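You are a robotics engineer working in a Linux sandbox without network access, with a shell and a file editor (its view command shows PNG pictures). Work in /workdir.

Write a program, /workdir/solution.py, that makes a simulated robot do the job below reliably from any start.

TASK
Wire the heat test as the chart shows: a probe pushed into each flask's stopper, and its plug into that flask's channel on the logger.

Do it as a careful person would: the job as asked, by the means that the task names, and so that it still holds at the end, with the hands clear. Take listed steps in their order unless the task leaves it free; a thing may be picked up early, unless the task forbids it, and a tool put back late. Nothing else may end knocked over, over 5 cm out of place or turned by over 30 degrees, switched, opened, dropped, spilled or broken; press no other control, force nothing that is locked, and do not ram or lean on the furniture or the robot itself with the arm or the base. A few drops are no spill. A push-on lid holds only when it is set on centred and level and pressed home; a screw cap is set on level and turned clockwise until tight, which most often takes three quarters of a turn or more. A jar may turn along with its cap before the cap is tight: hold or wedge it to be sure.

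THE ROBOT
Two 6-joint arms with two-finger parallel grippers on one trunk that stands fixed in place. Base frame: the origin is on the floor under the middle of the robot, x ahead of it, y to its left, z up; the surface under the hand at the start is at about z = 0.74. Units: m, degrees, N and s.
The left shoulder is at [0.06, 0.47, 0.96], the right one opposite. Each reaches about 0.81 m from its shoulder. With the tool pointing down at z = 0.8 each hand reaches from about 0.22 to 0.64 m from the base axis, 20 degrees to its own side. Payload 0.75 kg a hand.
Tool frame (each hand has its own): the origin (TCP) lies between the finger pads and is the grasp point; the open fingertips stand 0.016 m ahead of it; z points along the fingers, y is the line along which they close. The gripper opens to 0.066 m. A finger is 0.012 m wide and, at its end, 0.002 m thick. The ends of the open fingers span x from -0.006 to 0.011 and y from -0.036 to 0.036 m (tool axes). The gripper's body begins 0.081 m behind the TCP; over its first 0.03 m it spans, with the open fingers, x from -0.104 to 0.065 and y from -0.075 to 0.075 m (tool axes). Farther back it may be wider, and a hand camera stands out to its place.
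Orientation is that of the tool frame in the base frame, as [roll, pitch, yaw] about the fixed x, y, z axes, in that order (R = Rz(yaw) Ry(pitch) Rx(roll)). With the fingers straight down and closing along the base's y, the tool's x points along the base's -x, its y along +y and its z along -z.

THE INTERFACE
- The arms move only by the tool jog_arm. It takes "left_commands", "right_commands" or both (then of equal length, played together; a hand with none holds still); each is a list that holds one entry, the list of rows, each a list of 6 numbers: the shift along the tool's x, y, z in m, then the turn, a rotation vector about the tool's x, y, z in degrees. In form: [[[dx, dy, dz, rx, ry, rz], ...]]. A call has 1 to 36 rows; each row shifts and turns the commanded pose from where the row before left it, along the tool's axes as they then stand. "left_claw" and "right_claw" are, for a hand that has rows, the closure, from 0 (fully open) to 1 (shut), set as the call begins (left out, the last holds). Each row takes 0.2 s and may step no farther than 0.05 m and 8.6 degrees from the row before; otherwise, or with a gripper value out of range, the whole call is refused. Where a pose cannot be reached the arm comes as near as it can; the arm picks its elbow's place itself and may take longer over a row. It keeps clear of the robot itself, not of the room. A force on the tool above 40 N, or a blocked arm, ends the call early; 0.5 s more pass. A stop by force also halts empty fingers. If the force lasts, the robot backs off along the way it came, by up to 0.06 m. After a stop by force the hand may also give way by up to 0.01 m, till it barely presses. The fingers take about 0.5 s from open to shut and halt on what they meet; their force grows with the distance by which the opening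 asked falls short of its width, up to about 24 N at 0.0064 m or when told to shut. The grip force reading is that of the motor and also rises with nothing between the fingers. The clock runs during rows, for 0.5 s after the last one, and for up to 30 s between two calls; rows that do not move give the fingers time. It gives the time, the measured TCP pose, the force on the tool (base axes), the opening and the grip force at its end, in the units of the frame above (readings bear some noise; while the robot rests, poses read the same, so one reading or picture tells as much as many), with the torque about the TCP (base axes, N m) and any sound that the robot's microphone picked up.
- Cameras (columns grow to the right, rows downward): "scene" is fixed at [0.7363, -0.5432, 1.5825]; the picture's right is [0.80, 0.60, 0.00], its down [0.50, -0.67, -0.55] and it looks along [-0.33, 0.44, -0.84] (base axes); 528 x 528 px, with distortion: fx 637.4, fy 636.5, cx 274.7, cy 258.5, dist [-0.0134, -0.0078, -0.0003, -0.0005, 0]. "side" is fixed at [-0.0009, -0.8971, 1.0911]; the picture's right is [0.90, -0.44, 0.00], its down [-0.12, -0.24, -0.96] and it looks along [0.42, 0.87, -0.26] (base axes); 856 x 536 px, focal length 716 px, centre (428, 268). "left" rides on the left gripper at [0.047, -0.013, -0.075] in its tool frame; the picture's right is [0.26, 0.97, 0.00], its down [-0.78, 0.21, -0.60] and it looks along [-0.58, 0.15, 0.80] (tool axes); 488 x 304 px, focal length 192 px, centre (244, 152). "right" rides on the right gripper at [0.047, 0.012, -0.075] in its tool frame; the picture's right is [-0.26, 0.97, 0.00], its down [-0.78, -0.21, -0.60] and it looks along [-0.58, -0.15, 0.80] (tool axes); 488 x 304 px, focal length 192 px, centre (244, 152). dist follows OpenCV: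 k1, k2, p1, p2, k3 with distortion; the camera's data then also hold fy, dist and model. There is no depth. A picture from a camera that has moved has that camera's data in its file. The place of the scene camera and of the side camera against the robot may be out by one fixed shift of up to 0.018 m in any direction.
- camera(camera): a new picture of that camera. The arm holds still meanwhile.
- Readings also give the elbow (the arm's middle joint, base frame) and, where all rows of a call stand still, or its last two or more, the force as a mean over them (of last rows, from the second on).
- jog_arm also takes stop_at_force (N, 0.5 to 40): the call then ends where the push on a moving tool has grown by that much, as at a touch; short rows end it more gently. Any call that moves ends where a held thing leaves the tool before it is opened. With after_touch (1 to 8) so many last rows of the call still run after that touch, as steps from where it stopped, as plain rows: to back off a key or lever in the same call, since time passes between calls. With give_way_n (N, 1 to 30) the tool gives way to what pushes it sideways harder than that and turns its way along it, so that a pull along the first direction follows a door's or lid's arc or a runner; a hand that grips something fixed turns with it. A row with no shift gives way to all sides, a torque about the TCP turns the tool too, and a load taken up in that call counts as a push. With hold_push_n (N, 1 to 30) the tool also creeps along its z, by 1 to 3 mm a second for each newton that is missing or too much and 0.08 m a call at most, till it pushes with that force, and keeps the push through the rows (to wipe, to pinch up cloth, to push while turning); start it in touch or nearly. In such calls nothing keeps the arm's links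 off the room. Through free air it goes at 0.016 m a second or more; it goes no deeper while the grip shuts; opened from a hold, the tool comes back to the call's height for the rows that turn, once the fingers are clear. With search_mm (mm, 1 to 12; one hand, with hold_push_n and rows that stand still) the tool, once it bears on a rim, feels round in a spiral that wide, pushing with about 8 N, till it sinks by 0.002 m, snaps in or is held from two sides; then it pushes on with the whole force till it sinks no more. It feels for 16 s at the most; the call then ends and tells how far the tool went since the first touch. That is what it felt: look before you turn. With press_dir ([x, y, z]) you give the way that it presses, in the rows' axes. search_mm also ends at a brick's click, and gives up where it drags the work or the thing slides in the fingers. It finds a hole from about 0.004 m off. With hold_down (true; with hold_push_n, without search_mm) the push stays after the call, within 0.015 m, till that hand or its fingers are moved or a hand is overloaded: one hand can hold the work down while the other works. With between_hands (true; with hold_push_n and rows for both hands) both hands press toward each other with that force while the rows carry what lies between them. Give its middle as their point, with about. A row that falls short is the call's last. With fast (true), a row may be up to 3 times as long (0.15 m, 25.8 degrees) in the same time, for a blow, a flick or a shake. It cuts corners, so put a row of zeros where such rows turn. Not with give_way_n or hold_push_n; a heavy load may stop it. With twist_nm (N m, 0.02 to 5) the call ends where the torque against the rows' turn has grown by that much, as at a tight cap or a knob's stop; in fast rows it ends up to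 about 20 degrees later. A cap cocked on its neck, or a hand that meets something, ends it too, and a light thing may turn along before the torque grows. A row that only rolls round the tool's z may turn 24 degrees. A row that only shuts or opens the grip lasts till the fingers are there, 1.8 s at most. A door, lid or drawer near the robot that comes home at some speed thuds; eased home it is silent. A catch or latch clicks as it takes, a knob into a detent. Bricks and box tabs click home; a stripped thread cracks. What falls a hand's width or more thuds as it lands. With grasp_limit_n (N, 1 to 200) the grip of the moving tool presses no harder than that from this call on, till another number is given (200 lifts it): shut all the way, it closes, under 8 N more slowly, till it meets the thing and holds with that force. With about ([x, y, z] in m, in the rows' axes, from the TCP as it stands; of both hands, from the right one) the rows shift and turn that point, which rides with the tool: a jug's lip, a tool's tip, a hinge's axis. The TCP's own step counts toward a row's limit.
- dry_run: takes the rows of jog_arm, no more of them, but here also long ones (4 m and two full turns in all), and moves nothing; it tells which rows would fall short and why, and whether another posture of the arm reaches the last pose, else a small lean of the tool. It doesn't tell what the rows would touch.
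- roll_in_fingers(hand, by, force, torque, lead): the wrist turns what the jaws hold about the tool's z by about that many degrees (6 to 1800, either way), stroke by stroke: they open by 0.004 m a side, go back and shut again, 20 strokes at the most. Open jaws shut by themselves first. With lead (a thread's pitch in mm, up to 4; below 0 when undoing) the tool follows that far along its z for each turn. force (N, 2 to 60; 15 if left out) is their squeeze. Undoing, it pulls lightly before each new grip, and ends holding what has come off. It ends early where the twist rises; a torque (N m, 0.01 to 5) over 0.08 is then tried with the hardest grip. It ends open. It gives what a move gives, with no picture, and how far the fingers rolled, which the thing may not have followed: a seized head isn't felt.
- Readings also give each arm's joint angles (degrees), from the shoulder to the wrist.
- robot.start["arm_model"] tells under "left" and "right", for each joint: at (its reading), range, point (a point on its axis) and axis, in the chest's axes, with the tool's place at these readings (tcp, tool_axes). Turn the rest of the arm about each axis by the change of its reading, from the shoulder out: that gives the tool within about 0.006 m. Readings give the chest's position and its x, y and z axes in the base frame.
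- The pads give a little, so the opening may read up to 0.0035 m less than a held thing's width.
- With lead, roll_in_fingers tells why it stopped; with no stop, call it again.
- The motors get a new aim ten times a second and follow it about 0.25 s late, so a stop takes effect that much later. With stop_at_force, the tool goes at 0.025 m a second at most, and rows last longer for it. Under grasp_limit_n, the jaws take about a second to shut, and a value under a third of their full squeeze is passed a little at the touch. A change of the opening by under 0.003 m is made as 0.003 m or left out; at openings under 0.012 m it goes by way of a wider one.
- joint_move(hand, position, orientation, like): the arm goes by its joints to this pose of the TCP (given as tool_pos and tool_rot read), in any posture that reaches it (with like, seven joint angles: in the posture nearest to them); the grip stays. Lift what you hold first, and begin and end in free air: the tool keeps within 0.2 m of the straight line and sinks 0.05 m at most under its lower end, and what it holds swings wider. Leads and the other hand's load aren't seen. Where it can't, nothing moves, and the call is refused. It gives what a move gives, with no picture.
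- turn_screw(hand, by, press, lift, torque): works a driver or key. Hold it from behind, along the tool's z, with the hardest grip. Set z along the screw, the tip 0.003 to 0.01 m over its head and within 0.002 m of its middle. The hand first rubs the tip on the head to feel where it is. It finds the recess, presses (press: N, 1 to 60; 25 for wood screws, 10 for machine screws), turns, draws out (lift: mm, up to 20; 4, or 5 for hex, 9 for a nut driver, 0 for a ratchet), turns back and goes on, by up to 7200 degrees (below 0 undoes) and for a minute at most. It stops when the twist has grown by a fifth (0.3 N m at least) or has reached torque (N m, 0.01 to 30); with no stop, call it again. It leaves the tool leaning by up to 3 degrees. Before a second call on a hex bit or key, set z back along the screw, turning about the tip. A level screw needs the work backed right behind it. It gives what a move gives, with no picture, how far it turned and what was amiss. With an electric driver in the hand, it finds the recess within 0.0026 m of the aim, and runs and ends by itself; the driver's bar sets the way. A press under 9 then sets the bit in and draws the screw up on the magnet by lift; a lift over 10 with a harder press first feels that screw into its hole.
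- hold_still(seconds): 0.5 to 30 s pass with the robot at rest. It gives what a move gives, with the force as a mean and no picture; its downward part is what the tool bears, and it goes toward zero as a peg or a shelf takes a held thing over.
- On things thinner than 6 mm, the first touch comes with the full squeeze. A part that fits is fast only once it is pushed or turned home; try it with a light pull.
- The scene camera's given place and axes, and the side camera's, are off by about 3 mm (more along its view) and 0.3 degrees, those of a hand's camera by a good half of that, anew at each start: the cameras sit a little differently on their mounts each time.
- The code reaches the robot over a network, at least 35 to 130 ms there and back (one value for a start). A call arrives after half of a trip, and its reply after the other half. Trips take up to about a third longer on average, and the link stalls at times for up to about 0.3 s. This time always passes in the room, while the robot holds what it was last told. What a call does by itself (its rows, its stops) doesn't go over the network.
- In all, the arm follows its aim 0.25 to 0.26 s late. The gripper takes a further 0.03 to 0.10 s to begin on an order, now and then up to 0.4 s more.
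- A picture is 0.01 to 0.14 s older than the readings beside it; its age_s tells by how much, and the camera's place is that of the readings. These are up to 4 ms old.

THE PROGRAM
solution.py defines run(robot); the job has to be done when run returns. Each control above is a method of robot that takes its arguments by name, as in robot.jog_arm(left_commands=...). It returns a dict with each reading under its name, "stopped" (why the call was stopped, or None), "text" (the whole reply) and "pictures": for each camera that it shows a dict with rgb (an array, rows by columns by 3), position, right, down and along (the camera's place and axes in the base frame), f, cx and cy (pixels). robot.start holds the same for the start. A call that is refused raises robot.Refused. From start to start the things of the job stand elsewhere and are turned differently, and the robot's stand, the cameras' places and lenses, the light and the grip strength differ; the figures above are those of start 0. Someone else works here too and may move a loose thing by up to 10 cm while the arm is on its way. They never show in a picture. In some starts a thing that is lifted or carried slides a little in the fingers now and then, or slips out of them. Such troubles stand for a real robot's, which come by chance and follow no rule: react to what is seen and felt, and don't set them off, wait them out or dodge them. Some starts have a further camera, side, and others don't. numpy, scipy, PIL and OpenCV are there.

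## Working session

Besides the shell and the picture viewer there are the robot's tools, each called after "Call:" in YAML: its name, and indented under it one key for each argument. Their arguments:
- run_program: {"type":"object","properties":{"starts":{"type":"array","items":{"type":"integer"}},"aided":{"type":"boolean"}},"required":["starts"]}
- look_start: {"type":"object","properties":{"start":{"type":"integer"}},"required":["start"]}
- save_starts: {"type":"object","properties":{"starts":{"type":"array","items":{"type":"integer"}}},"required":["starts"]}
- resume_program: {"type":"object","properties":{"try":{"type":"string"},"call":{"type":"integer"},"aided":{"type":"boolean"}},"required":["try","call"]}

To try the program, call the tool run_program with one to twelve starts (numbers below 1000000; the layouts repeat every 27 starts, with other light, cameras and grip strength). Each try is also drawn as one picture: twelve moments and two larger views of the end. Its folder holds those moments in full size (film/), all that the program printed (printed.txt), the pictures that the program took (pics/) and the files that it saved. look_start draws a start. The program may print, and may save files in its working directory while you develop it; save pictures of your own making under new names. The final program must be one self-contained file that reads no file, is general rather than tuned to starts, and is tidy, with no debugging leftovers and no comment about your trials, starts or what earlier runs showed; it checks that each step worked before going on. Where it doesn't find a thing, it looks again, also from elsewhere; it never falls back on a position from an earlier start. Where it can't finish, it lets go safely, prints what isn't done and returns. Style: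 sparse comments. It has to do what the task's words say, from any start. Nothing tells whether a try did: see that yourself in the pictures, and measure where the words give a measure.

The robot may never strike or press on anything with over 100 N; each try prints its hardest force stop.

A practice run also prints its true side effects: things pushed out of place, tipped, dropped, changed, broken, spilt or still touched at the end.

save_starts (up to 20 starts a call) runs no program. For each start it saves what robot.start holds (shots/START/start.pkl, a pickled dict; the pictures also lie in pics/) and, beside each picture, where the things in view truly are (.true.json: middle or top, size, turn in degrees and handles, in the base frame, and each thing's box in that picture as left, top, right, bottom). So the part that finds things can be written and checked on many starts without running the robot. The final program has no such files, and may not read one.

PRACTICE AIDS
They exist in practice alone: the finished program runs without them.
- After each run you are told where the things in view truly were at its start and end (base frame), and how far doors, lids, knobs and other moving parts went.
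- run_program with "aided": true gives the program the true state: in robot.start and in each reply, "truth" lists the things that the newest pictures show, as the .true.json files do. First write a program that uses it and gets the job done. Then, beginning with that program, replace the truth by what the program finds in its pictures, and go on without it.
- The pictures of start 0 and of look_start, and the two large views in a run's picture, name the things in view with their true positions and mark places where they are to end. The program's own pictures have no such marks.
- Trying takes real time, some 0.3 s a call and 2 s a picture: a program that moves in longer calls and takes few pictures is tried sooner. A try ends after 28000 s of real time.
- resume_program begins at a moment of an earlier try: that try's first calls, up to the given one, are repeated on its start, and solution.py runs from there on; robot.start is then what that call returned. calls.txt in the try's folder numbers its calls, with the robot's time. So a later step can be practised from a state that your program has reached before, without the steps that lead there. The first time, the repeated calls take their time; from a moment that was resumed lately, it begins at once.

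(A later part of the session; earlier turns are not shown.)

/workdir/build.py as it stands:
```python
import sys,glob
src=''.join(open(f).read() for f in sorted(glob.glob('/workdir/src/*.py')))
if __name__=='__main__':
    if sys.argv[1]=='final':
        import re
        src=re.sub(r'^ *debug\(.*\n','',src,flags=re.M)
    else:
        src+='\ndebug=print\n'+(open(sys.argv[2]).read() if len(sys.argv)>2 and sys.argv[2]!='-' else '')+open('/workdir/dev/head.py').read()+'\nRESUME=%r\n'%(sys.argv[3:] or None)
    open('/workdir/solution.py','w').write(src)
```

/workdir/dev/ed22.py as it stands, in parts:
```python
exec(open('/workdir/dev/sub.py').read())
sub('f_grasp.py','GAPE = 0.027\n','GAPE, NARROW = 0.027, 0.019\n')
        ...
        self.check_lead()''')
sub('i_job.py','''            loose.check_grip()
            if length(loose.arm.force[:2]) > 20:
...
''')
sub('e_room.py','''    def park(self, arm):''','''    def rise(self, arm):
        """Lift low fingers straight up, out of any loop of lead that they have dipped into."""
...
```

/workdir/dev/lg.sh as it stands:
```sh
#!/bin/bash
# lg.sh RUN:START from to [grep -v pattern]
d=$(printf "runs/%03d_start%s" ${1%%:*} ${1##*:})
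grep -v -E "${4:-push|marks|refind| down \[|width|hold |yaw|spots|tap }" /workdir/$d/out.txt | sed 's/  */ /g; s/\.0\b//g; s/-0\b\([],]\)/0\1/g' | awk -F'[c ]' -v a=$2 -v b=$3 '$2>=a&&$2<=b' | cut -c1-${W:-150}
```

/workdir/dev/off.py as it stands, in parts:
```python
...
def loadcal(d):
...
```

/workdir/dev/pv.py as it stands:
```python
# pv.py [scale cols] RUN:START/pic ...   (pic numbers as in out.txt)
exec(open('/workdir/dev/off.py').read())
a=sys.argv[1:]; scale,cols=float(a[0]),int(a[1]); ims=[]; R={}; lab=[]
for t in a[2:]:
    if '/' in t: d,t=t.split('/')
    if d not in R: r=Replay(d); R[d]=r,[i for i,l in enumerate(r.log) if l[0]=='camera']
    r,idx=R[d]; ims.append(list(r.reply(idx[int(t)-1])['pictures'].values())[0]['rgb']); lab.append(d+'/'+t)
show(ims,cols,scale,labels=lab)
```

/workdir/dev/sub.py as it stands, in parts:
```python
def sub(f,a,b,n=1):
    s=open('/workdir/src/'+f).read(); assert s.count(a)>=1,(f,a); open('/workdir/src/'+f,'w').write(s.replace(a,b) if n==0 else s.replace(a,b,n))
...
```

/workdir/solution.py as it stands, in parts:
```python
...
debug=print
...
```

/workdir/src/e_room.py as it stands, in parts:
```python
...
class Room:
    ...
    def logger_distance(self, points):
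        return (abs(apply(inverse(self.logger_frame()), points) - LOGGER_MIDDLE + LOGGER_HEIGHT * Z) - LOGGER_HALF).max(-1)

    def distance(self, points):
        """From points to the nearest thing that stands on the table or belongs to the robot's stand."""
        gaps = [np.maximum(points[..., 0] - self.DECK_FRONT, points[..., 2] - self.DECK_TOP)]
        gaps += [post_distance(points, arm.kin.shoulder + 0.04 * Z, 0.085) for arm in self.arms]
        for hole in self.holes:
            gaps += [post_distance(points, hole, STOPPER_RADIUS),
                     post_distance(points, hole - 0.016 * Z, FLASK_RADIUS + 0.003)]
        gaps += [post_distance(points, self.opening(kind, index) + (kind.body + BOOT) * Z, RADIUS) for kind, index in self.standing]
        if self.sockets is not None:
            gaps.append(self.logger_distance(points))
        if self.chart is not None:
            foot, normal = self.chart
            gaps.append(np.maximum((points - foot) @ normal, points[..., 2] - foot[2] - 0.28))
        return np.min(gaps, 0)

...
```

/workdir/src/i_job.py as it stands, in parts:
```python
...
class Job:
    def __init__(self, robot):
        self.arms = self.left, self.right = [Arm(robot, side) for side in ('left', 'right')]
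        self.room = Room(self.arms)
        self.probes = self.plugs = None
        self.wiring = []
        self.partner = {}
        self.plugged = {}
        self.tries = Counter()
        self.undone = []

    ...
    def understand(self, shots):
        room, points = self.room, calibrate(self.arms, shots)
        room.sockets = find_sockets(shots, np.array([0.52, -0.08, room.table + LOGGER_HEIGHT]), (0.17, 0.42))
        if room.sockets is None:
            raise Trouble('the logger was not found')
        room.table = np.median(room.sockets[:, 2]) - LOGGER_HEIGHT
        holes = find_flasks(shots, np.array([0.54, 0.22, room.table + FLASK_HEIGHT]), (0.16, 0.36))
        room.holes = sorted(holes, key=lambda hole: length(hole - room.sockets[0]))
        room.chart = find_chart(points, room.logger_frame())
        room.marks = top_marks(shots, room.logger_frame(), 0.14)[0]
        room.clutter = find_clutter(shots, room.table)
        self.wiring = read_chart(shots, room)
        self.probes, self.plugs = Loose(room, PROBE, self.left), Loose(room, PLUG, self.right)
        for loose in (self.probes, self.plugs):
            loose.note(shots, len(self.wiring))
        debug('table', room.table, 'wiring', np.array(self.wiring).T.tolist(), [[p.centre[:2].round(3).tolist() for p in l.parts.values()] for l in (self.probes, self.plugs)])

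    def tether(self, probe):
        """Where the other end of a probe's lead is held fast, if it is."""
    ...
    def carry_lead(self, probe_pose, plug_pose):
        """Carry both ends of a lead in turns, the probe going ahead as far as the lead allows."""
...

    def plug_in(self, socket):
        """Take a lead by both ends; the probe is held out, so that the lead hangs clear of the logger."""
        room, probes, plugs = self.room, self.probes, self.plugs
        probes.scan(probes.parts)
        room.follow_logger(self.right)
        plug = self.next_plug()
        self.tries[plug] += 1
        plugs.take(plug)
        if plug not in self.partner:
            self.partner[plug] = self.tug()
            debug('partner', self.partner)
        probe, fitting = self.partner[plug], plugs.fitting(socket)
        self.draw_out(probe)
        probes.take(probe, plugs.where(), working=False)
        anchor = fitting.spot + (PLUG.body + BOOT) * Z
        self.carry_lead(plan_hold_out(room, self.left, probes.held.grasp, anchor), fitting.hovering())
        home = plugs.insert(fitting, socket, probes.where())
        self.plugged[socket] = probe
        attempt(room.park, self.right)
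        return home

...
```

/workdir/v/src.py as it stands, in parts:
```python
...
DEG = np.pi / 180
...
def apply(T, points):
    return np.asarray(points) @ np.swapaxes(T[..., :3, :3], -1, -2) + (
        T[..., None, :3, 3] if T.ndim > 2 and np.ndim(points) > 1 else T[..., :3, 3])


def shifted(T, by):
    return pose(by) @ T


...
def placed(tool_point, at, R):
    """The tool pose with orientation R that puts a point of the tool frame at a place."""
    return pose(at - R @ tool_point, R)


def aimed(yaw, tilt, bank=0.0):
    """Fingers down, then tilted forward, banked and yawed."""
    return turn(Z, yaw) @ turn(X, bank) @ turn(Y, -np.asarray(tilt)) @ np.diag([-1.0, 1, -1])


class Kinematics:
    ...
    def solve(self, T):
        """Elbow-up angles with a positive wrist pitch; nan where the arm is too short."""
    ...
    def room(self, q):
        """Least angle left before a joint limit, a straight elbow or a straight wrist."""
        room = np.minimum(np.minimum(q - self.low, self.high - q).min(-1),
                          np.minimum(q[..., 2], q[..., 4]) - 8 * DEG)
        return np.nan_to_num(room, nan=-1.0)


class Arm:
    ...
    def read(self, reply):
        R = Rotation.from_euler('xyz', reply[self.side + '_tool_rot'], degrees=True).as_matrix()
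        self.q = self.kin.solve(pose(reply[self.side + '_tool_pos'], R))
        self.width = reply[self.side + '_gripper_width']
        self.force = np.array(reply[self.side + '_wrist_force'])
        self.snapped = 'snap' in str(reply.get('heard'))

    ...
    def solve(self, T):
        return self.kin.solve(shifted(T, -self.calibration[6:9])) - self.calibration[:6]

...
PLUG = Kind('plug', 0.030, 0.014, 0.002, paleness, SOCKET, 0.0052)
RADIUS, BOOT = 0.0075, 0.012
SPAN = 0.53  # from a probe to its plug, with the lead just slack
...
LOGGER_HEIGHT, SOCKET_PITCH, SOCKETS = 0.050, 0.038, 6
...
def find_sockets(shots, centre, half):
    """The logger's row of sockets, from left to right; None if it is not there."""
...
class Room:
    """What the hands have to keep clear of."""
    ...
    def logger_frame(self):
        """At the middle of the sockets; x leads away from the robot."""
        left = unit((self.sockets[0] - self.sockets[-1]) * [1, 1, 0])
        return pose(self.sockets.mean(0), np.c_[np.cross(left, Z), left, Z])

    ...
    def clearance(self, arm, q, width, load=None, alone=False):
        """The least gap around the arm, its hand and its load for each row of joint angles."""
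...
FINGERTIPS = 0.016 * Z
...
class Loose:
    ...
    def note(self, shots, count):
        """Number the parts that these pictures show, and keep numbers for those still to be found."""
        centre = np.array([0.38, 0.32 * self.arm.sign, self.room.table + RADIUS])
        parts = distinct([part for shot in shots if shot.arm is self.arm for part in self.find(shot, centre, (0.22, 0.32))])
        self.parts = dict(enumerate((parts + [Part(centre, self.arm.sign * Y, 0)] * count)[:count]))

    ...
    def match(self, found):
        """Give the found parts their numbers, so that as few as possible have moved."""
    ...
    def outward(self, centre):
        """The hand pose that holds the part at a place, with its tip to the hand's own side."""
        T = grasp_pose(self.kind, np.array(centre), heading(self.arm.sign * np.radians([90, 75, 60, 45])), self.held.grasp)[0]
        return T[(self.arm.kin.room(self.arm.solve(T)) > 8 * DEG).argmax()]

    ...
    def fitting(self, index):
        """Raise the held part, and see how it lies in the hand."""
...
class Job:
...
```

```bash
cd /workdir && tail -7 /tmp/bash_jobs.1000/82e5d23a3c4e/stdout
```

```text
20 42:236 near 0 0 30 geo 26
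21 40:129 near 0 0 18 geo 29
22 40:130 near 0 0 25 geo 38
23 35:77 near 21 38 -1 geo -20
24 40:132 near 0 0 39 geo 53
25 42:160 near 15 95 2 geo 13
26 40:134 near 0 0 55 geo 57
```

View /workdir/v/a.png

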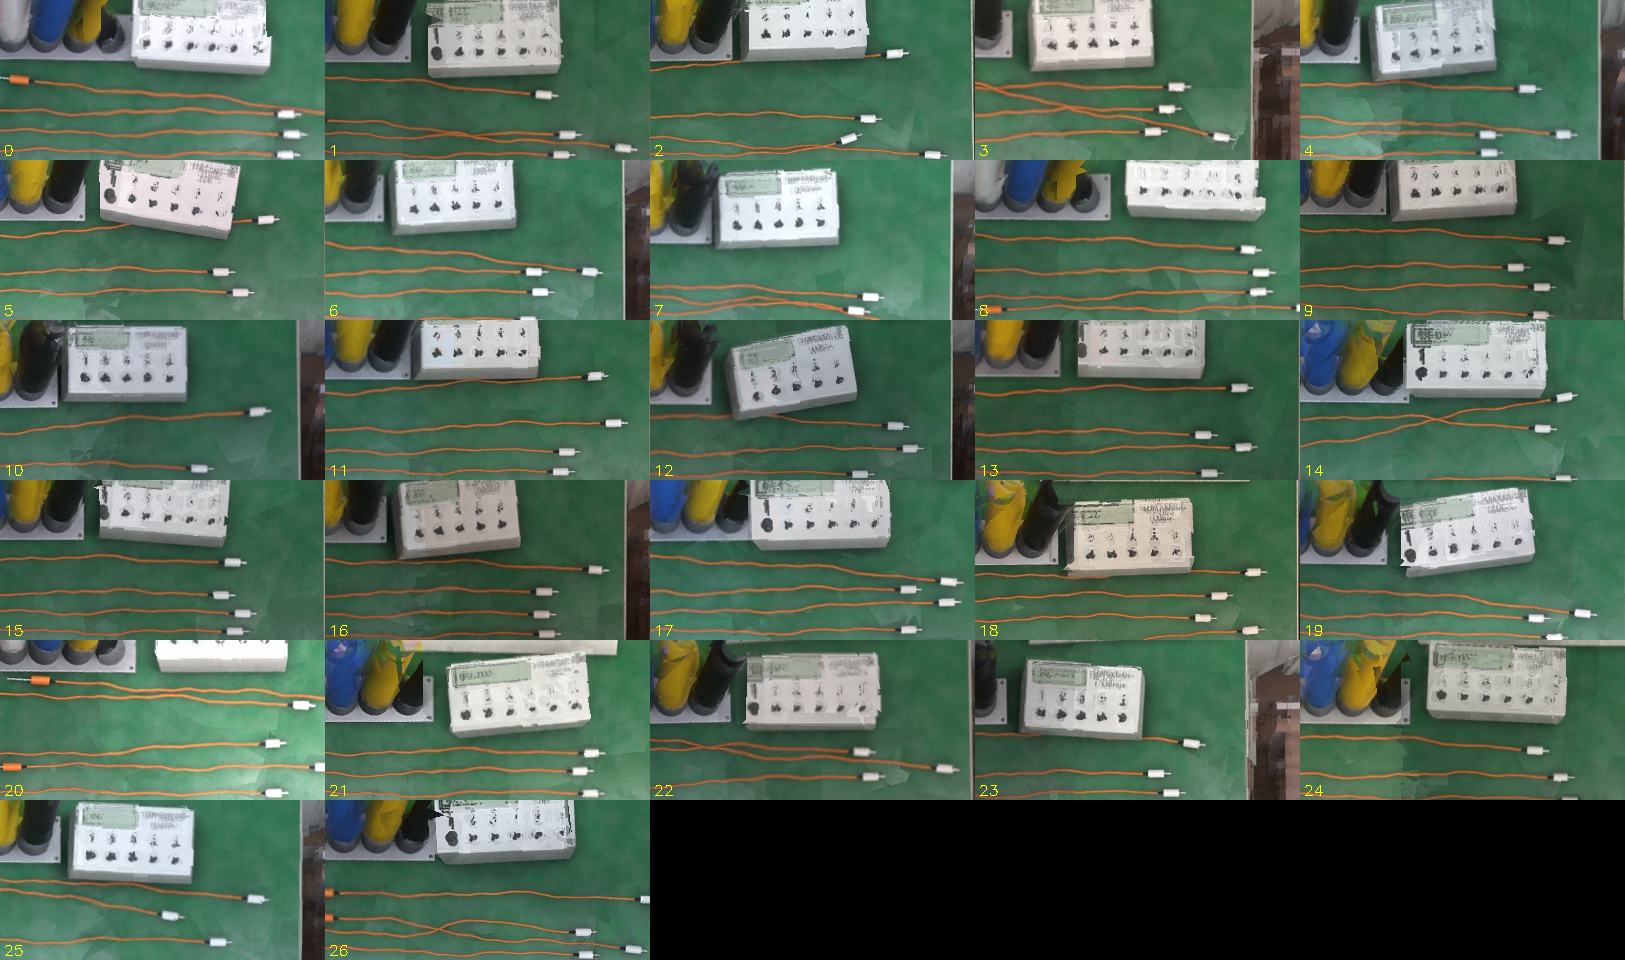

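```bash
cd /workdir && for d in runs/039_* runs/04[0-2]_*; do s=${d##*start}; echo -n "$((s%27)) $d: "; python3 - $d <<'E'
import sys,re
L=[l for l in open(sys.argv[1]+'/out.txt')]
out=[]
for i,l in enumerate(L):
    m=re.match(r'\[c(\d+) p\d+\] logger (\S+) \[\s*(\S+)\s+(\S+?)\s*\] (\S+)',l)
    if m and 'logger' not in L[i-1] and 'tip moved' not in L[i-1]:
        x,y,a=float(m[3]),float(m[4]),float(m[5])
        if max(abs(x),abs(y))>8 or abs(a)>4: out.append(f'c{m[1]}:{m[2]}({x:.0f},{y:.0f},{a:.0f})')
print(' '.join(out), '| tries', sum('Trying' in l for l in L), L[-1][:6])
E
done
```

```text
19 runs/039_start100:  | tries 0 [c197 
20 runs/039_start101:  | tries 0 [c694 
21 runs/039_start102:  | tries 0 [c198 
22 runs/039_start103:  | tries 0 [c289 
24 runs/039_start105:  | tries 0 [c216 
25 runs/039_start106:  | tries 1 [c271 
26 runs/039_start107:  | tries 0 [c224 
16 runs/039_start124:  | tries 0 [c228 
18 runs/039_start99:  | tries 0 [c255 
18 runs/040_start126:  | tries 0 [c867 
19 runs/040_start127:  | tries 1 [c934 
20 runs/040_start128:  | tries 8 [c969 
21 runs/040_start129:  | tries 0 [c791 
22 runs/040_start130:  | tries 0 [c787 
24 runs/040_start132:  | tries 0 [c781 
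25 runs/040_start133:  | tries 2 [c877 
26 runs/040_start134:  | tries 1 [c862 
16 runs/040_start151: c496:0.77(10,2,0) | tries 0 [c923 
20 runs/041_start155: c587:0.7(-2,12,0) | tries 15 [c1316
20 runs/041_start182:  | tries 6 [c1500
5 runs/041_start86: c131:0.82(-18,-28,-2) c360:0.13(-66,20,24) c896:0.67(-14,4,-8) | tries 3 [c1033
18 runs/042_start153:  | tries 0 [c896 
19 runs/042_start154:  | tries 1 [c1011
25 runs/042_start160:  | tries 0 [c943 
16 runs/042_start178:  | tries 0 [c817 
20 runs/042_start209:  | tries 0 [c921 
20 runs/042_start236:  | tries 0 [c985 
```

```bash
cd /workdir && for d in runs/03[3-6]_*; do s=${d##*start}; echo -n "$((s%27)) $d: "; python3 - $d <<'E'
import sys,re
L=[l for l in open(sys.argv[1]+'/out.txt')]
out=[]
for i,l in enumerate(L):
    m=re.match(r'\[c(\d+) p\d+\] logger (\S+) \[\s*(\S+)\s+(\S+?)\s*\] (\S+)',l)
    if m and 'logger' not in L[i-1] and 'tip moved' not in L[i-1]:
        x,y,a=float(m[3]),float(m[4]),float(m[5])
        if max(abs(x),abs(y))>8 or abs(a)>4: out.append(f'c{m[1]}:{m[2]}({x:.0f},{y:.0f},{a:.0f})')
print(' '.join(out[:5]), '| tries', sum('Trying' in l for l in L), L[-1][:25].strip())
E
done; grep -h "Trying" runs/040_start1{27,33,34}/out.txt runs/042*/out.txt
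```

```text
0 runs/033_start54:  | tries 0 [c998 p155] All leads are
1 runs/033_start55:  | tries 1 [c1089 p187] All leads ar
2 runs/033_start56:  | tries 2 [c1143 p255] All leads ar
3 runs/033_start57:  | tries 8 [c1247 p308] Not done: th
4 runs/033_start58:  | tries 5 [c1054 p176] All leads ar
6 runs/033_start60:  | tries 0 [c934 p151] All leads are
7 runs/033_start61:  | tries 16 [c1191 p320] Not done: th
8 runs/033_start62:  | tries 0 [c948 p152] All leads are
9 runs/034_start63:  | tries 0 [c1021 p147] All leads ar
1 runs/034_start82:  | tries 0 [c769 p136] All leads are
3 runs/034_start84:  | tries 1 [c1039 p155] All leads ar
7 runs/034_start88:  | tries 1 [c858 p143] All leads are
3 runs/035_start111: c453:0.79(-90,48,-28) | tries 1 [c988 p158] All leads are
5 runs/035_start59: c183:0.18(116,110,40) | tries 1 [c1099 p163] Not done: th
10 runs/035_start64:  | tries 0 [c866 p139] All leads are
11 runs/035_start65:  | tries 0 [c929 p143] All leads are
15 runs/035_start69:  | tries 0 [c807 p137] All leads are
20 runs/035_start74:  | tries 1 [c913 p150] All leads are
23 runs/035_start77:  | tries 0 [c992 p165] All leads are
2 runs/035_start83:  | tries 0 [c786 p142] All leads are
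4 runs/035_start85:  | tries 1 [c895 p153] All leads are
12 runs/035_start93:  | tries 0 [c816 p141] All leads are
0 runs/036_start81:  | tries 0 [c1013 p138] All leads ar
6 runs/036_start87:  | tries 0 [c882 p138] All leads are
8 runs/036_start89:  | tries 0 [c802 p135] All leads are
13 runs/036_start94:  | tries 0 [c841 p164] All leads are
14 runs/036_start95:  | tries 0 [c842 p144] All leads are
16 runs/036_start97: c1131:0.72(14,-38,-2) c1208:0.72(14,-38,-2) | tries 14 [c1377 p250] Not done: th
17 runs/036_start98:  | tries 1 [c816 p153] All leads are
[c680 p125] Trying again with the probe for socket 4: a probe did not find its opening.
[c91 p37] Trying again with the plug for socket 1: the fingers did not close on a probe alone.
[c732 p137] Trying again with the plug for socket 6: a plug is not where it was.
[c640 p114] Trying again with the probe for socket 4: a probe went past its opening.
[c934 p157] Trying again with the probe for socket 6: a probe did not find its opening.
```

```bash
cd /workdir && cp -r src dev/src_ctx12a && cat > dev/ed23.py <<'E'
exec(open('/workdir/dev/sub.py').read())
sub('e_room.py','''    def distance(self, points):
        """From points to the nearest''','''    def covers_lead(self, plug):
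        """Whether the logger stands on the lead that runs back from a plug."""
        return self.logger_distance(plug.centre - np.linspace(0, 0.4, 21)[:, None] * plug.axis).min() < -0.01

    def distance(self, points):
        """From points to the nearest''')
sub('i_job.py','''        self.plugged = {}
''','''        self.plugged = {}
        self.trapped = set()
''')
sub('i_job.py','''            loose.note(shots, len(self.wiring))
''','''            loose.note(shots, len(self.wiring))
        self.trapped = {number for number, plug in self.plugs.parts.items() if plug.score and room.covers_lead(plug)}
        debug('trapped', self.trapped)
''')
sub('i_job.py','''    def plug_in(self, socket):
''','''    def work_free(self):
        """Saw the held lead to and fro, ever farther to the front, so that it creeps out from under the logger."""
        front, middle, _ = self.room.sockets.mean(0)
        for stroke in range(5):
            x, y, z = max(front - 0.1 - 0.025 * stroke, 0.27), middle + 0.04 * (-1) ** stroke, self.room.table + 0.05
            self.carry_lead(self.probes.outward([x, y + SPAN / 2, z]), self.plugs.outward([x, y - SPAN / 2, z]))
            debug('stroke', stroke, peek(self))

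    def plug_in(self, socket):
''')
sub('i_job.py','''        anchor = fitting.spot + (PLUG.body + BOOT) * Z
''','''        if plug in self.trapped:
            self.work_free()
            self.trapped.remove(plug)
        anchor = fitting.spot + (PLUG.body + BOOT) * Z
''')
E
python3 dev/ed23.py && cat > dev/e11.py <<'E'

def peek(job):
    job.left.robot.camera(camera='scene')
CAP=270
E
python3 build.py dev dev/e11.py && python3 -c "import solution"
```

```text
(no output)
```

Call:
run_program:
  starts: [113]

```text
start 113: the program ran to its end; ended at 491 s after 270 calls; force stops 0; side effects: heat lead plug is still touched; picture: runs/043_start113/film.png
truly, at the start (base frame, m): probe lead middle [0.262, 0.08, 0.743]; temperature probe middle [0.262, 0.424, 0.747], turned 0.0 degrees; logger plug middle [0.257, -0.243, 0.747], turned 180.0 degrees; probe lead middle [0.284, -0.027, 0.743]; temperature probe middle [0.301, 0.305, 0.747], turned -3.0 degrees; logger plug middle [0.266, -0.337, 0.747], turned 177.0 degrees; probe lead middle [0.361, 0.045, 0.743]; temperature probe middle [0.361, 0.389, 0.747], turned 0.0 degrees; logger plug middle [0.359, -0.278, 0.747], turned 180.0 degrees; probe lead middle [0.402, 0.071, 0.743]; temperature probe middle [0.4, 0.403, 0.747], turned 0.0 degrees; logger plug middle [0.399, -0.24, 0.747], turned 180.0 degrees; probe lead middle [0.485, -0.004, 0.742]; temperature probe middle [0.459, 0.339, 0.747], turned 4.0 degrees; logger plug middle [0.502, -0.327, 0.747], turned -176.0 degrees; temperature logger middle [0.542, -0.136, 0.765], turned -99.0 degrees
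truly, at the end (base frame, m): probe lead middle [0.262, 0.08, 0.742]; temperature probe middle [0.264, 0.424, 0.748], turned -2.0 degrees; logger plug middle [0.255, -0.243, 0.748], turned 178.0 degrees; probe lead middle [0.284, -0.027, 0.742]; temperature probe middle [0.303, 0.304, 0.748], turned 0.0 degrees; logger plug middle [0.263, -0.337, 0.748], turned -176.0 degrees; probe lead middle [0.332, 0.036, 0.742]; temperature probe middle [0.365, 0.377, 0.748], turned -3.0 degrees; logger plug middle [0.356, -0.28, 0.748], turned -156.0 degrees; probe lead middle [0.387, 0.076, 0.742]; temperature probe middle [0.403, 0.404, 0.748], turned 0.0 degrees; logger plug middle [0.347, -0.226, 0.748], turned 6.0 degrees; probe lead middle [0.311, -0.176, 0.758]; temperature probe middle [0.322, 0.142, 0.748], turned -178.0 degrees; logger plug middle [0.316, -0.388, 0.8], turned -52.0 degrees; test flask middle [0.545, 0.35, 0.839], turned -90.0 degrees
[c163 p49] Trying again with the plug for socket 1: the logger has moved.
[c198 p57] Trying again with the plug for socket 1: the logger was not found.
[c212 p64] Trying again with the plug for socket 1: the logger was not found.
[c226 p71] Trying again with the plug for socket 1: the logger was not found.
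[c240 p78] Trying again with the plug for socket 1: the logger was not found.
[c270 p89] Trying again with the plug for socket 1: the opening for a plug is out of reach.
[c270 p89] Traceback (most recent call last):
```

```bash
cd /workdir && W=170 dev/lg.sh 43:113 56 270 'push|tap|aim|chamfer|marks|pin |hold |refind|spots|width|down' | cut -c1-130| head -100; ls runs/043_start113/pics | grep scene
```

```text
[c56 p26] calibration 9079 4072 0.15405905791744032 
[c56 p26] [[ 0.2003 0.0302 -0.0053 -1.2615 0.3796 0.3544 0.0517 0.0905 0.0564 -0.8498 0.9503 2.1072 0.0753 -0.1212 -0.0687]
[c56 p26] socket row 0.4795043
[c56 p26] holes [0.17, 0.165, 0.16, 0.158, 0.155, 0.087, 0.059, 0.052]
[c56 p26] chart [0.96 0.9 0.93 0.95 0.95] 0.21 0.34
[c56 p26] trapped {4}
[c56 p26] table 0.7401952893468999 wiring [[0, 1, 2, 3, 5], [3, 1, 4, 0, 2]] [[[0.299, 0.284], [0.261, 0.404], [0.36, 0.368], [0.3
[c56 p26] tilts plug [43, 46, 40]
[c56 p26] tilts probe [43, 46, 40]
[c58 p27] scan probe 1 looks; {0: [0, -1], 1: [0, -1], 2: [-1, 0], 3: [0, 0], 4: [0, 0]} 5
[c60 p28] logger 0.87 [0. 0.] 0
[c62 p29] scan plug 1 looks; {0: [0, 0], 1: [0, -1], 2: [0, 0], 3: [-1, 0], 4: [-1, 0]} 5
[c62 p29] plans None 6
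[c62 p29] == grasp plug 4 [ 0.4973 -0.3296] [ 0.04 -1. ] [20. 0. 0.]
[c74 p31] lay plug 4 [ 0.4 -0.38] [ 0.26 -0.97] True
[c85 p32] scan plug 1 looks; {0: [0, 0], 1: [0, -1], 2: [0, 0], 3: [3, 0], 4: [-1, -7]} 5
[c85 p32] == grasp plug 4 [ 0.3987 -0.3869] [-0.06 -1. ] [43. 0. 0.]
[c102 p36] scan probe 2 looks; {0: [2, 0], 1: [1, 0], 2: [4, 0], 3: [4, 0], 4: [-173, -134]} 5
[c105 p37] scan probe 1 looks; {0: [0, -1], 1: [0, 0], 2: [0, 0], 3: [0, 0], 4: [6, -25]} 5
[c105 p37] partner {4: 4}
[c107 p38] yaw 10 slack [24.] gap [0.0139]
[c109 p39] scan probe 1 looks; {0: [0, 0], 1: [0, 1], 2: [0, 0], 3: [0, 0], 4: [0, 0]} 5
[c109 p39] plans 4 6
[c109 p39] == grasp probe 4 [0.2921 0.158 ] [-0.56 0.83] [43. 0. 0.]
[c119 p41] carry plug [ 0.4 -0.39 0.82] 0.56 [-5.3 -3.3 2.1]
[c120 p41] carry plug [ 0.4 -0.36 0.79] 0.53 [-4.5 -2.2 1.9]
[c121 p41] carry probe [0.35 0.16 0.77] 0.53 [-5.1 7. 1.4]
[c122 p41] carry probe [0.4 0.17 0.79] 0.53 [-4.8 6.7 1.8]
[c123 p42] stroke 0 None
[c124 p42] carry probe [0.39 0.13 0.79] 0.49 [ 0.3 -1.9 -0.8]
[c125 p42] carry probe [0.38 0.09 0.79] 0.45 [ 4.1 -8.8 -2.7]
[c126 p42] carry plug [ 0.4 -0.4 0.79] 0.49 [ 4.5 3.2 -2.8]
[c127 p42] carry plug [ 0.38 -0.44 0.79] 0.53 [ 5.7 3.1 -3.4]
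[c128 p43] stroke 1 None
[c129 p43] carry plug [ 0.37 -0.4 0.79] 0.49 [-4.1 -2.6 2. ]
[c130 p43] carry probe [0.37 0.13 0.78] 0.53 [ 5.7 -8.4 -3.6]
[c131 p43] carry plug [ 0.35 -0.36 0.79] 0.49 [-3.4 -2.9 1.8]
[c132 p43] carry probe [0.36 0.17 0.79] 0.53 [ 5.5 -6.6 -4.5]
[c133 p44] stroke 2 None
[c134 p44] carry probe [0.34 0.13 0.79] 0.49 [-5.1 8.3 1.3]
[c135 p44] carry probe [0.33 0.09 0.79] 0.45 [-4.6 10.2 1.8]
[c136 p44] carry plug [ 0.35 -0.4 0.79] 0.49 [ 4.1 3. -4.1]
[c137 p44] carry plug [ 0.33 -0.43 0.79] 0.52 [ 6.1 6.8 -5.8]
[c138 p45] stroke 3 None
[c139 p45] carry plug [ 0.32 -0.4 0.79] 0.49 [-2.8 -1.2 2. ]
[c140 p45] carry probe [0.32 0.13 0.78] 0.53 [ 4. -9.3 -4.4]
[c141 p45] carry plug [ 0.31 -0.36 0.79] 0.49 [-3.4 -2.8 1.9]
[c142 p45] carry probe [0.31 0.17 0.79] 0.53 [ 5.3 -9. -3.6]
[c143 p46] stroke 4 None
[c144 p46] carry plug [ 0.34 -0.31 0.79] 0.48 [-3.2 -2.4 1.3]
[c145 p46] carry probe [0.34 0.2 0.82] 0.51 [ 3.6 -9.8 -4. ]
[c146 p46] carry plug [ 0.38 -0.28 0.8 ] 0.48 [-1.8 -2. 0.8]
[c147 p46] carry probe [0.37 0.24 0.86] 0.52 [ 4.4 -9.5 -3.4]
[c148 p46] carry plug [ 0.41 -0.23 0.82] 0.48 [-4. -5.2 0.9]
[c149 p46] carry probe [0.39 0.29 0.9 ] 0.53 [ 3.4 -7.8 -3.2]
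[c150 p46] carry plug [ 0.43 -0.18 0.84] 0.48 [-7.6 -6.2 -2.6]
[c151 p46] carry probe [0.4 0.34 0.93] 0.53 [ 5.9 -7.7 -2.9]
[c152 p46] carry plug [ 0.45 -0.13 0.87] 0.48 [-4.8 -1.8 -6.5]
[c153 p46] carry probe [0.4 0.39 0.96] 0.53 [ 3.5 -6.7 -3. ]
[c154 p46] carry plug [ 0.46 -0.09 0.9 ] 0.49 [-6.3 -6.1 -2.6]
[c155 p46] carry plug [ 0.47 -0.04 0.94] 0.44 [-4.2 -3.6 -6.8]
[c156 p46] carry probe [0.39 0.44 0.99] 0.49 [ 8.6 -11.2 -4.3]
[c163 p49] tip moved 0.5 False False
[c163 p49] logger 0.16 [-48. -48.] 2
[c163 p49] logger 0.15 [-42. -48.] 0
[c163 p49] logger 0.15 [-58. -48.] 0
[c163 p49] Trying again with the plug for socket 1: the logger has moved.
[c163 p49] lay probe 4 [0.32 0.42] [0. 1.] 0.51
[c171 p49] lay plug 4 [ 0.32 -0.38] [ 0. -1.] True
[c185 p51] scan probe 2 looks; {0: [0, 0], 1: [1, -1], 2: [-1, -12], 3: [-1, 0], 4: [3, -300]} 5
[c188 p52] logger 0.18 [106. 116.] 2
[c190 p53] logger 0.16 [-48. 70.] 4
[c192 p54] logger 0.37 [ 10. 122.] -86
[c194 p55] logger 0.36 [ 10. 122.] -86
[c196 p56] logger 0.36 [ 10. 122.] -86
[c198 p57] logger 0.36 [ 10. 122.] -86
[c198 p57] Trying again with the plug for socket 1: the logger was not found.
[c200 p58] scan probe 1 looks; {0: [0, 0], 1: [0, 0], 2: [0, 0], 3: [0, 0], 4: [0, 0]} 5
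[c202 p59] logger 0.18 [106. 116.] 2
[c204 p60] logger 0.16 [-50. 70.] 4
[c206 p61] logger 0.37 [ 10. 122.] -86
[c208 p62] logger 0.36 [ 10. 122.] -86
[c210 p63] logger 0.36 [ 10. 122.] -86
[c212 p64] logger 0.36 [ 10. 122.] -86
[c212 p64] Trying again with the plug for socket 1: the logger was not found.
[c214 p65] scan probe 1 looks; {0: [0, 1], 1: [0, 0], 2: [0, 0], 3: [0, 0], 4: [0, 1]} 5
[c216 p66] logger 0.19 [106. 114.] 2
[c218 p67] logger 0.16 [-48. 70.] 4
[c220 p68] logger 0.37 [ 10. 122.] -86
[c222 p69] logger 0.37 [ 10. 122.] -86
[c224 p70] logger 0.37 [ 10. 122.] -86
[c226 p71] logger 0.37 [ 10. 122.] -86
[c226 p71] Trying again with the plug for socket 1: the logger was not found.
[c228 p72] scan probe 1 looks; {0: [0, 0], 1: [0, 0], 2: [0, 0], 3: [0, 0], 4: [0, -1]} 5
[c230 p73] logger 0.17 [106. 114.] 2
[c232 p74] logger 0.16 [-48. 70.] 4
[c234 p75] logger 0.37 [ 10. 122.] -86
[c236 p76] logger 0.35 [ 10. 122.] -86
[c238 p77] logger 0.35 [ 10. 122.] -86
[c240 p78] logger 0.35 [ 10. 122.] -86
000_scene.json
000_scene.png
145_scene.json
145_scene.png
150_scene.json
150_scene.png
155_scene.json
155_scene.png
160_scene.json
160_scene.png
165_scene.json
165_scene.png
```

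```bash
cd /workdir && python3 dev/pv.py 1 3 43:113/42 43 44 45 46 57
```

```text
(no output)
```

View /workdir/v/a.png

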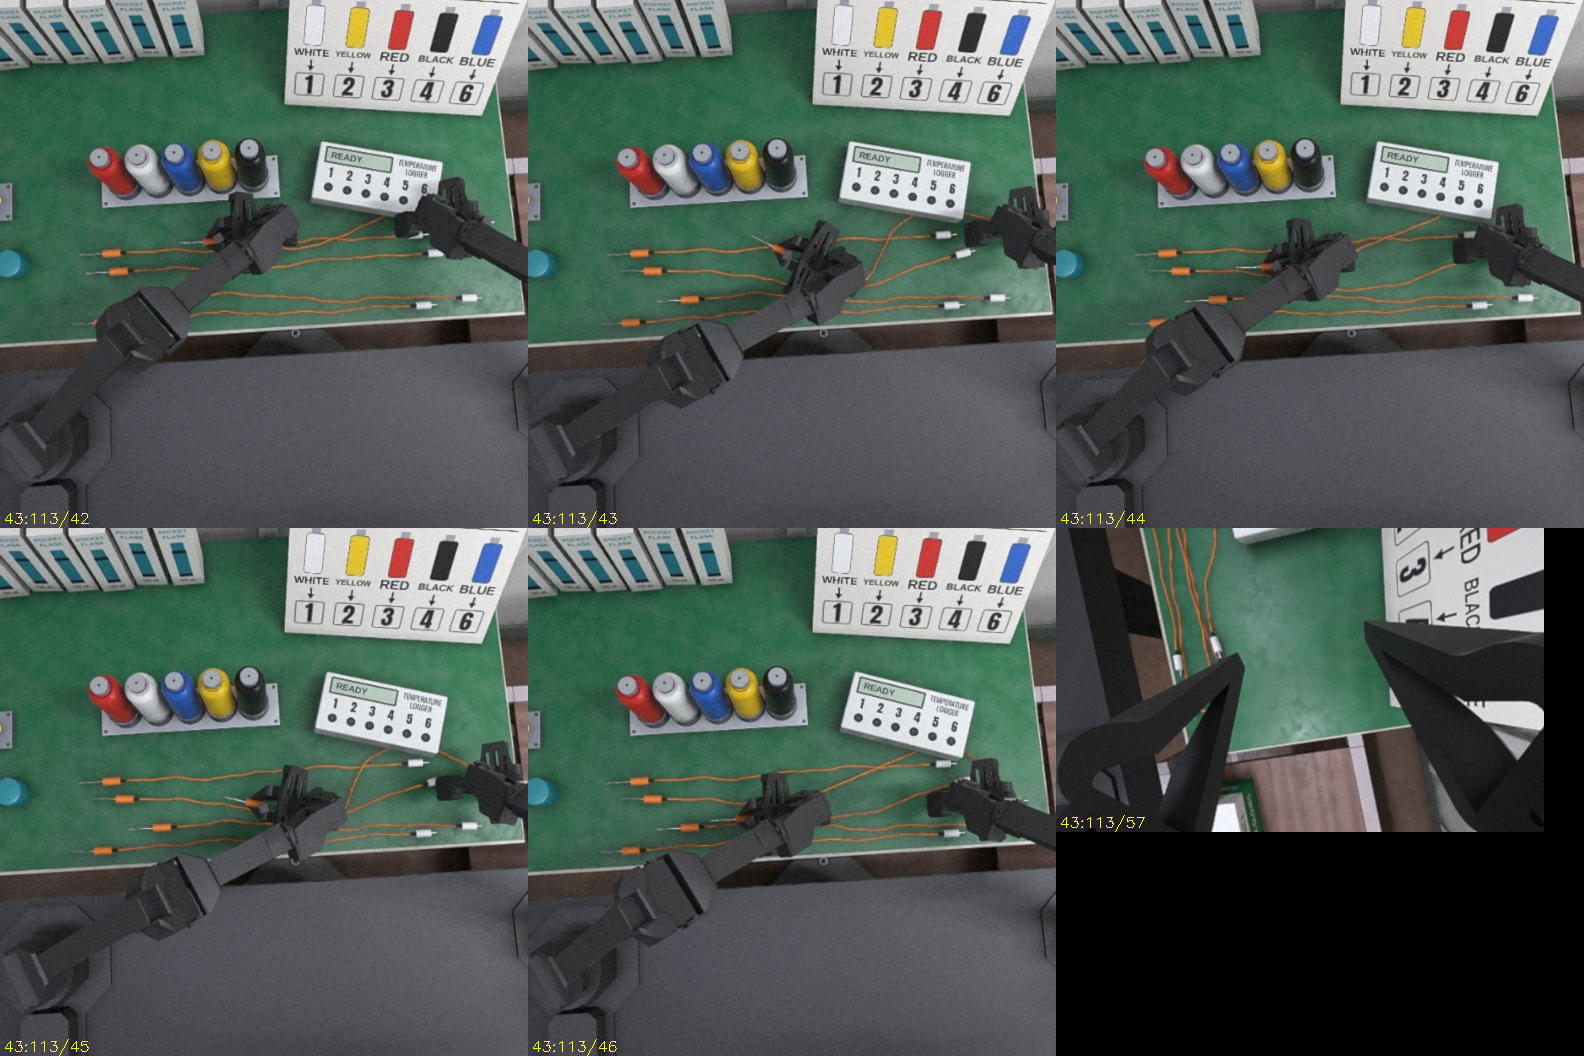

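```bash
cd /workdir && cat > dev/e12.py <<'E'

def peek(job):
    job.left.robot.camera(camera='scene')
_wf=Job.work_free
def wf(self):
    _wf(self)
    z=self.room.table+0.05
    for (x,yl,yr) in ((0.29,0.19,-0.36),(0.27,0.20,-0.36),(0.26,0.22,-0.35),(0.26,0.25,-0.34),(0.26,0.28,-0.33)):
        self.carry_lead(self.probes.outward([x,yl,z]),self.plugs.outward([x,yr,z])); peek(self)
    raise SystemError
Job.work_free=wf
CAP=270
E
python3 build.py dev dev/e12.py 043_start113 143
```

```text
(no output)
```

Call:
resume_program:
  try: "043_start113"
  call: 143

```text
start 113: the program ran to its end; ended at 255 s after 15 calls; force stops 0; side effects: heat lead probe is still touched; heat lead plug is still touched; picture: runs/044_start113/film.png
truly, at the start (base frame, m): probe lead middle [0.262, 0.08, 0.743]; temperature probe middle [0.262, 0.424, 0.747], turned 0.0 degrees; logger plug middle [0.257, -0.243, 0.747], turned 180.0 degrees; probe lead middle [0.284, -0.027, 0.743]; temperature probe middle [0.301, 0.305, 0.747], turned -3.0 degrees; logger plug middle [0.266, -0.337, 0.747], turned 177.0 degrees; probe lead middle [0.361, 0.045, 0.743]; temperature probe middle [0.361, 0.389, 0.747], turned 0.0 degrees; logger plug middle [0.359, -0.278, 0.747], turned 180.0 degrees; probe lead middle [0.402, 0.071, 0.743]; temperature probe middle [0.4, 0.403, 0.747], turned 0.0 degrees; logger plug middle [0.399, -0.24, 0.747], turned 180.0 degrees; probe lead middle [0.485, -0.004, 0.742]; temperature probe middle [0.459, 0.339, 0.747], turned 4.0 degrees; logger plug middle [0.502, -0.327, 0.747], turned -176.0 degrees; temperature logger middle [0.542, -0.136, 0.765], turned -99.0 degrees
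truly, at the end (base frame, m): probe lead middle [0.262, 0.08, 0.743]; temperature probe middle [0.262, 0.424, 0.747], turned 0.0 degrees; logger plug middle [0.257, -0.243, 0.747], turned 179.0 degrees; probe lead middle [0.286, -0.027, 0.743]; temperature probe middle [0.301, 0.304, 0.748], turned -1.0 degrees; logger plug middle [0.266, -0.337, 0.747], turned 177.0 degrees; probe lead middle [0.325, 0.039, 0.742]; temperature probe middle [0.365, 0.378, 0.748], turned 176.0 degrees; logger plug middle [0.345, -0.276, 0.748], turned -156.0 degrees; probe lead middle [0.402, 0.086, 0.743]; temperature probe middle [0.402, 0.404, 0.748], turned 0.0 degrees; logger plug middle [0.325, -0.189, 0.748], turned 171.0 degrees; probe lead middle [0.319, -0.038, 0.762]; temperature probe middle [0.263, 0.293, 0.791], turned 1.0 degrees; logger plug middle [0.263, -0.327, 0.789], turned 143.0 degrees; test flask middle [0.545, 0.284, 0.839], turned -90.0 degrees
[c158 p51] Traceback (most recent call last):
```

```bash
cd /workdir && W=170 dev/lg.sh 44:113 143 270 | cut -c1-130| head -24; python3 dev/pv.py 1 3 44:113/47 48 49 50 51
```

```text
[c143 p46] stroke 4 None
[c144 p46] carry probe [0.29 0.19 0.79] 0.55 [ 5. -9.6 -3.4]
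[c145 p46] carry plug [ 0.29 -0.36 0.79] 0.55 [ 3.1 4.1 -3.3]
[c147 p47] carry plug [ 0.27 -0.36 0.79] 0.55 [ 5.9 4.6 -4.9]
[c148 p47] carry probe [0.27 0.2 0.79] 0.56 [ 4.4 -8.7 -3.2]
[c150 p48] carry plug [ 0.26 -0.35 0.79] 0.55 [ 1.2 -1.2 0.5]
[c151 p48] carry probe [0.26 0.22 0.79] 0.57 [ 3.1 -8. -4. ]
[c153 p49] carry plug [ 0.26 -0.34 0.79] 0.56 [-1.6 -3.7 0.4]
[c154 p49] carry probe [0.26 0.24 0.79] 0.59 [ 3.6 -9.6 -3.1]
[c156 p50] carry plug [ 0.26 -0.33 0.79] 0.57 [-1.8 -3.1 1.8]
[c157 p50] carry probe [0.26 0.27 0.79] 0.6 [ 3.1 -10. -4.4]
[c158 p51] Traceback (most recent call last):
[c158 p51] 
```

View /workdir/v/a.png

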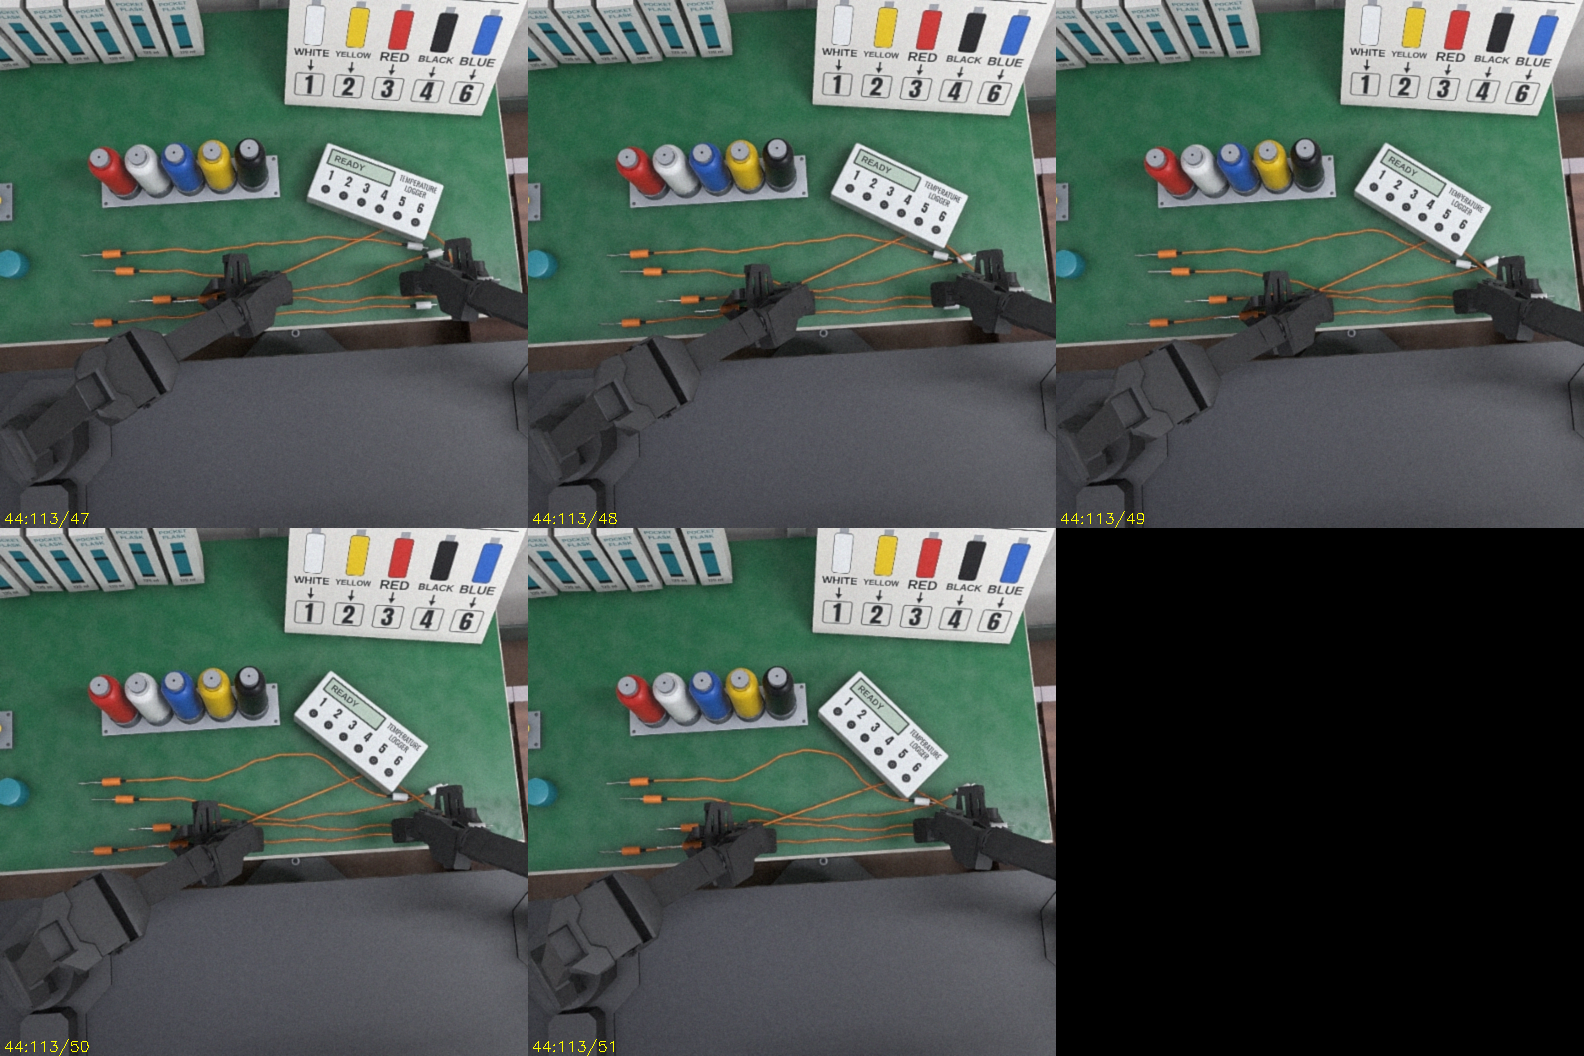

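```bash
cd /workdir && cat > dev/t71.py <<'E'
exec(open('/workdir/dev/off.py').read())
debug=lambda *a:None
for run in ('43:113','35:77'):
    r,arms,shots=loadcal(run); shots=shots[:26]; room=Room(arms)
    room.sockets=find_sockets(shots, np.array([0.52, -0.08, room.table + LOGGER_HEIGHT]), (0.17, 0.42))
    L=arms[0]; print(L.kin.links, room.sockets[[0,-1]])
    for aside in np.arange(-0.09,0.04,0.015):
        spot=apply(room.logger_frame(),[-0.026,aside,-0.018]); d=spot-L.kin.shoulder; row=[]
        for dy in (0,15):
          for tilt in (45,52,60):
            T=placed(FINGERTIPS,spot,aimed(np.arctan2(d[1],d[0])+dy*DEG,tilt*DEG)); q=L.solve(T)
            row.append('%3.0f/%3.0f'%(L.kin.room(q)/DEG,1e3*room.clearance(L,L.solve(shifted(T,-0.02*X))[None],0,alone=True)[0]))
        print(round(aside,3),row)
E
python3 dev/t71.py 2>&1 | grep -v Warn
```

```text
[0.3059 0.3    0.1997] [[ 0.5212 -0.0393  0.7907]
 [ 0.4911 -0.2272  0.7894]]
-0.09 ['-57/nan', '-57/nan', '-57/nan', '-57/nan', '-57/nan', '-57/nan']
-0.075 ['-57/nan', '-57/nan', '-57/ 16', '-57/nan', '-57/nan', '-57/ 16']
-0.06 ['-57/nan', '-57/ 17', ' -6/ 16', '-57/nan', '-57/nan', '-11/ 16']
-0.045 ['-57/ 15', ' -5/ 17', ' -2/ 16', '-57/nan', '-11/ 17', ' -4/ 16']
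-0.03 [' -6/ 15', '  0/ 17', ' -6/ 16', '-57/ 16', ' -3/ 17', ' -0/ 16']
-0.015 ['  0/ 15', '  4/ 17', ' -8/ 16', ' -3/ 16', '  2/ 17', '  3/ 16']
0.0 ['  4/ 15', '  3/ 17', ' -6/ 16', '  2/ 16', '  5/ 17', '  5/ 16']
0.015 ['  7/ 16', ' -0/ 17', ' -6/ 16', '  6/ 16', '  8/ 17', '  8/ 16']
0.03 [' 10/ 16', ' -3/ 17', ' -6/ 16', '  8/ 16', '  9/ 17', ' 10/ 16']
[0.3059 0.3    0.1997] [[ 0.4591  0.0832  0.7904]
 [ 0.4488 -0.1039  0.7872]]
-0.09 ['  2/ 14', ' -8/ 15', ' -8/ 13', ' 11/ 17', '  7/ 17', ' 13/ 16']
-0.075 [' -0/ 14', ' -8/ 15', ' -8/ 14', '  9/ 17', '  7/ 17', ' 14/ 16']
-0.06 [' -2/ 14', ' -8/ 16', ' -8/ 16', '  8/ 17', '  8/ 17', ' 15/ 16']
-0.045 [' -4/ 14', ' -8/ 16', ' -8/ 16', '  7/ 17', '  8/ 17', ' 17/ 16']
-0.03 [' -6/ 14', ' -8/ 16', ' -8/ 16', '  6/ 17', '  9/ 17', ' 18/ 16']
-0.015 [' -8/ 15', ' -8/ 16', ' -8/ 16', '  6/ 17', ' 10/ 17', ' 19/ 16']
0.0 [' -8/ 15', ' -8/ 17', ' -8/ 16', '  6/ 17', ' 11/ 17', ' 16/ 16']
0.015 [' -8/ 15', ' -8/ 17', ' -8/ 16', '  6/ 17', ' 12/ 17', ' 14/ 16']
0.03 [' -8/ 15', ' -8/ 17', ' -8/ 16', '  6/ 17', ' 13/ 17', ' 12/ 16']
```

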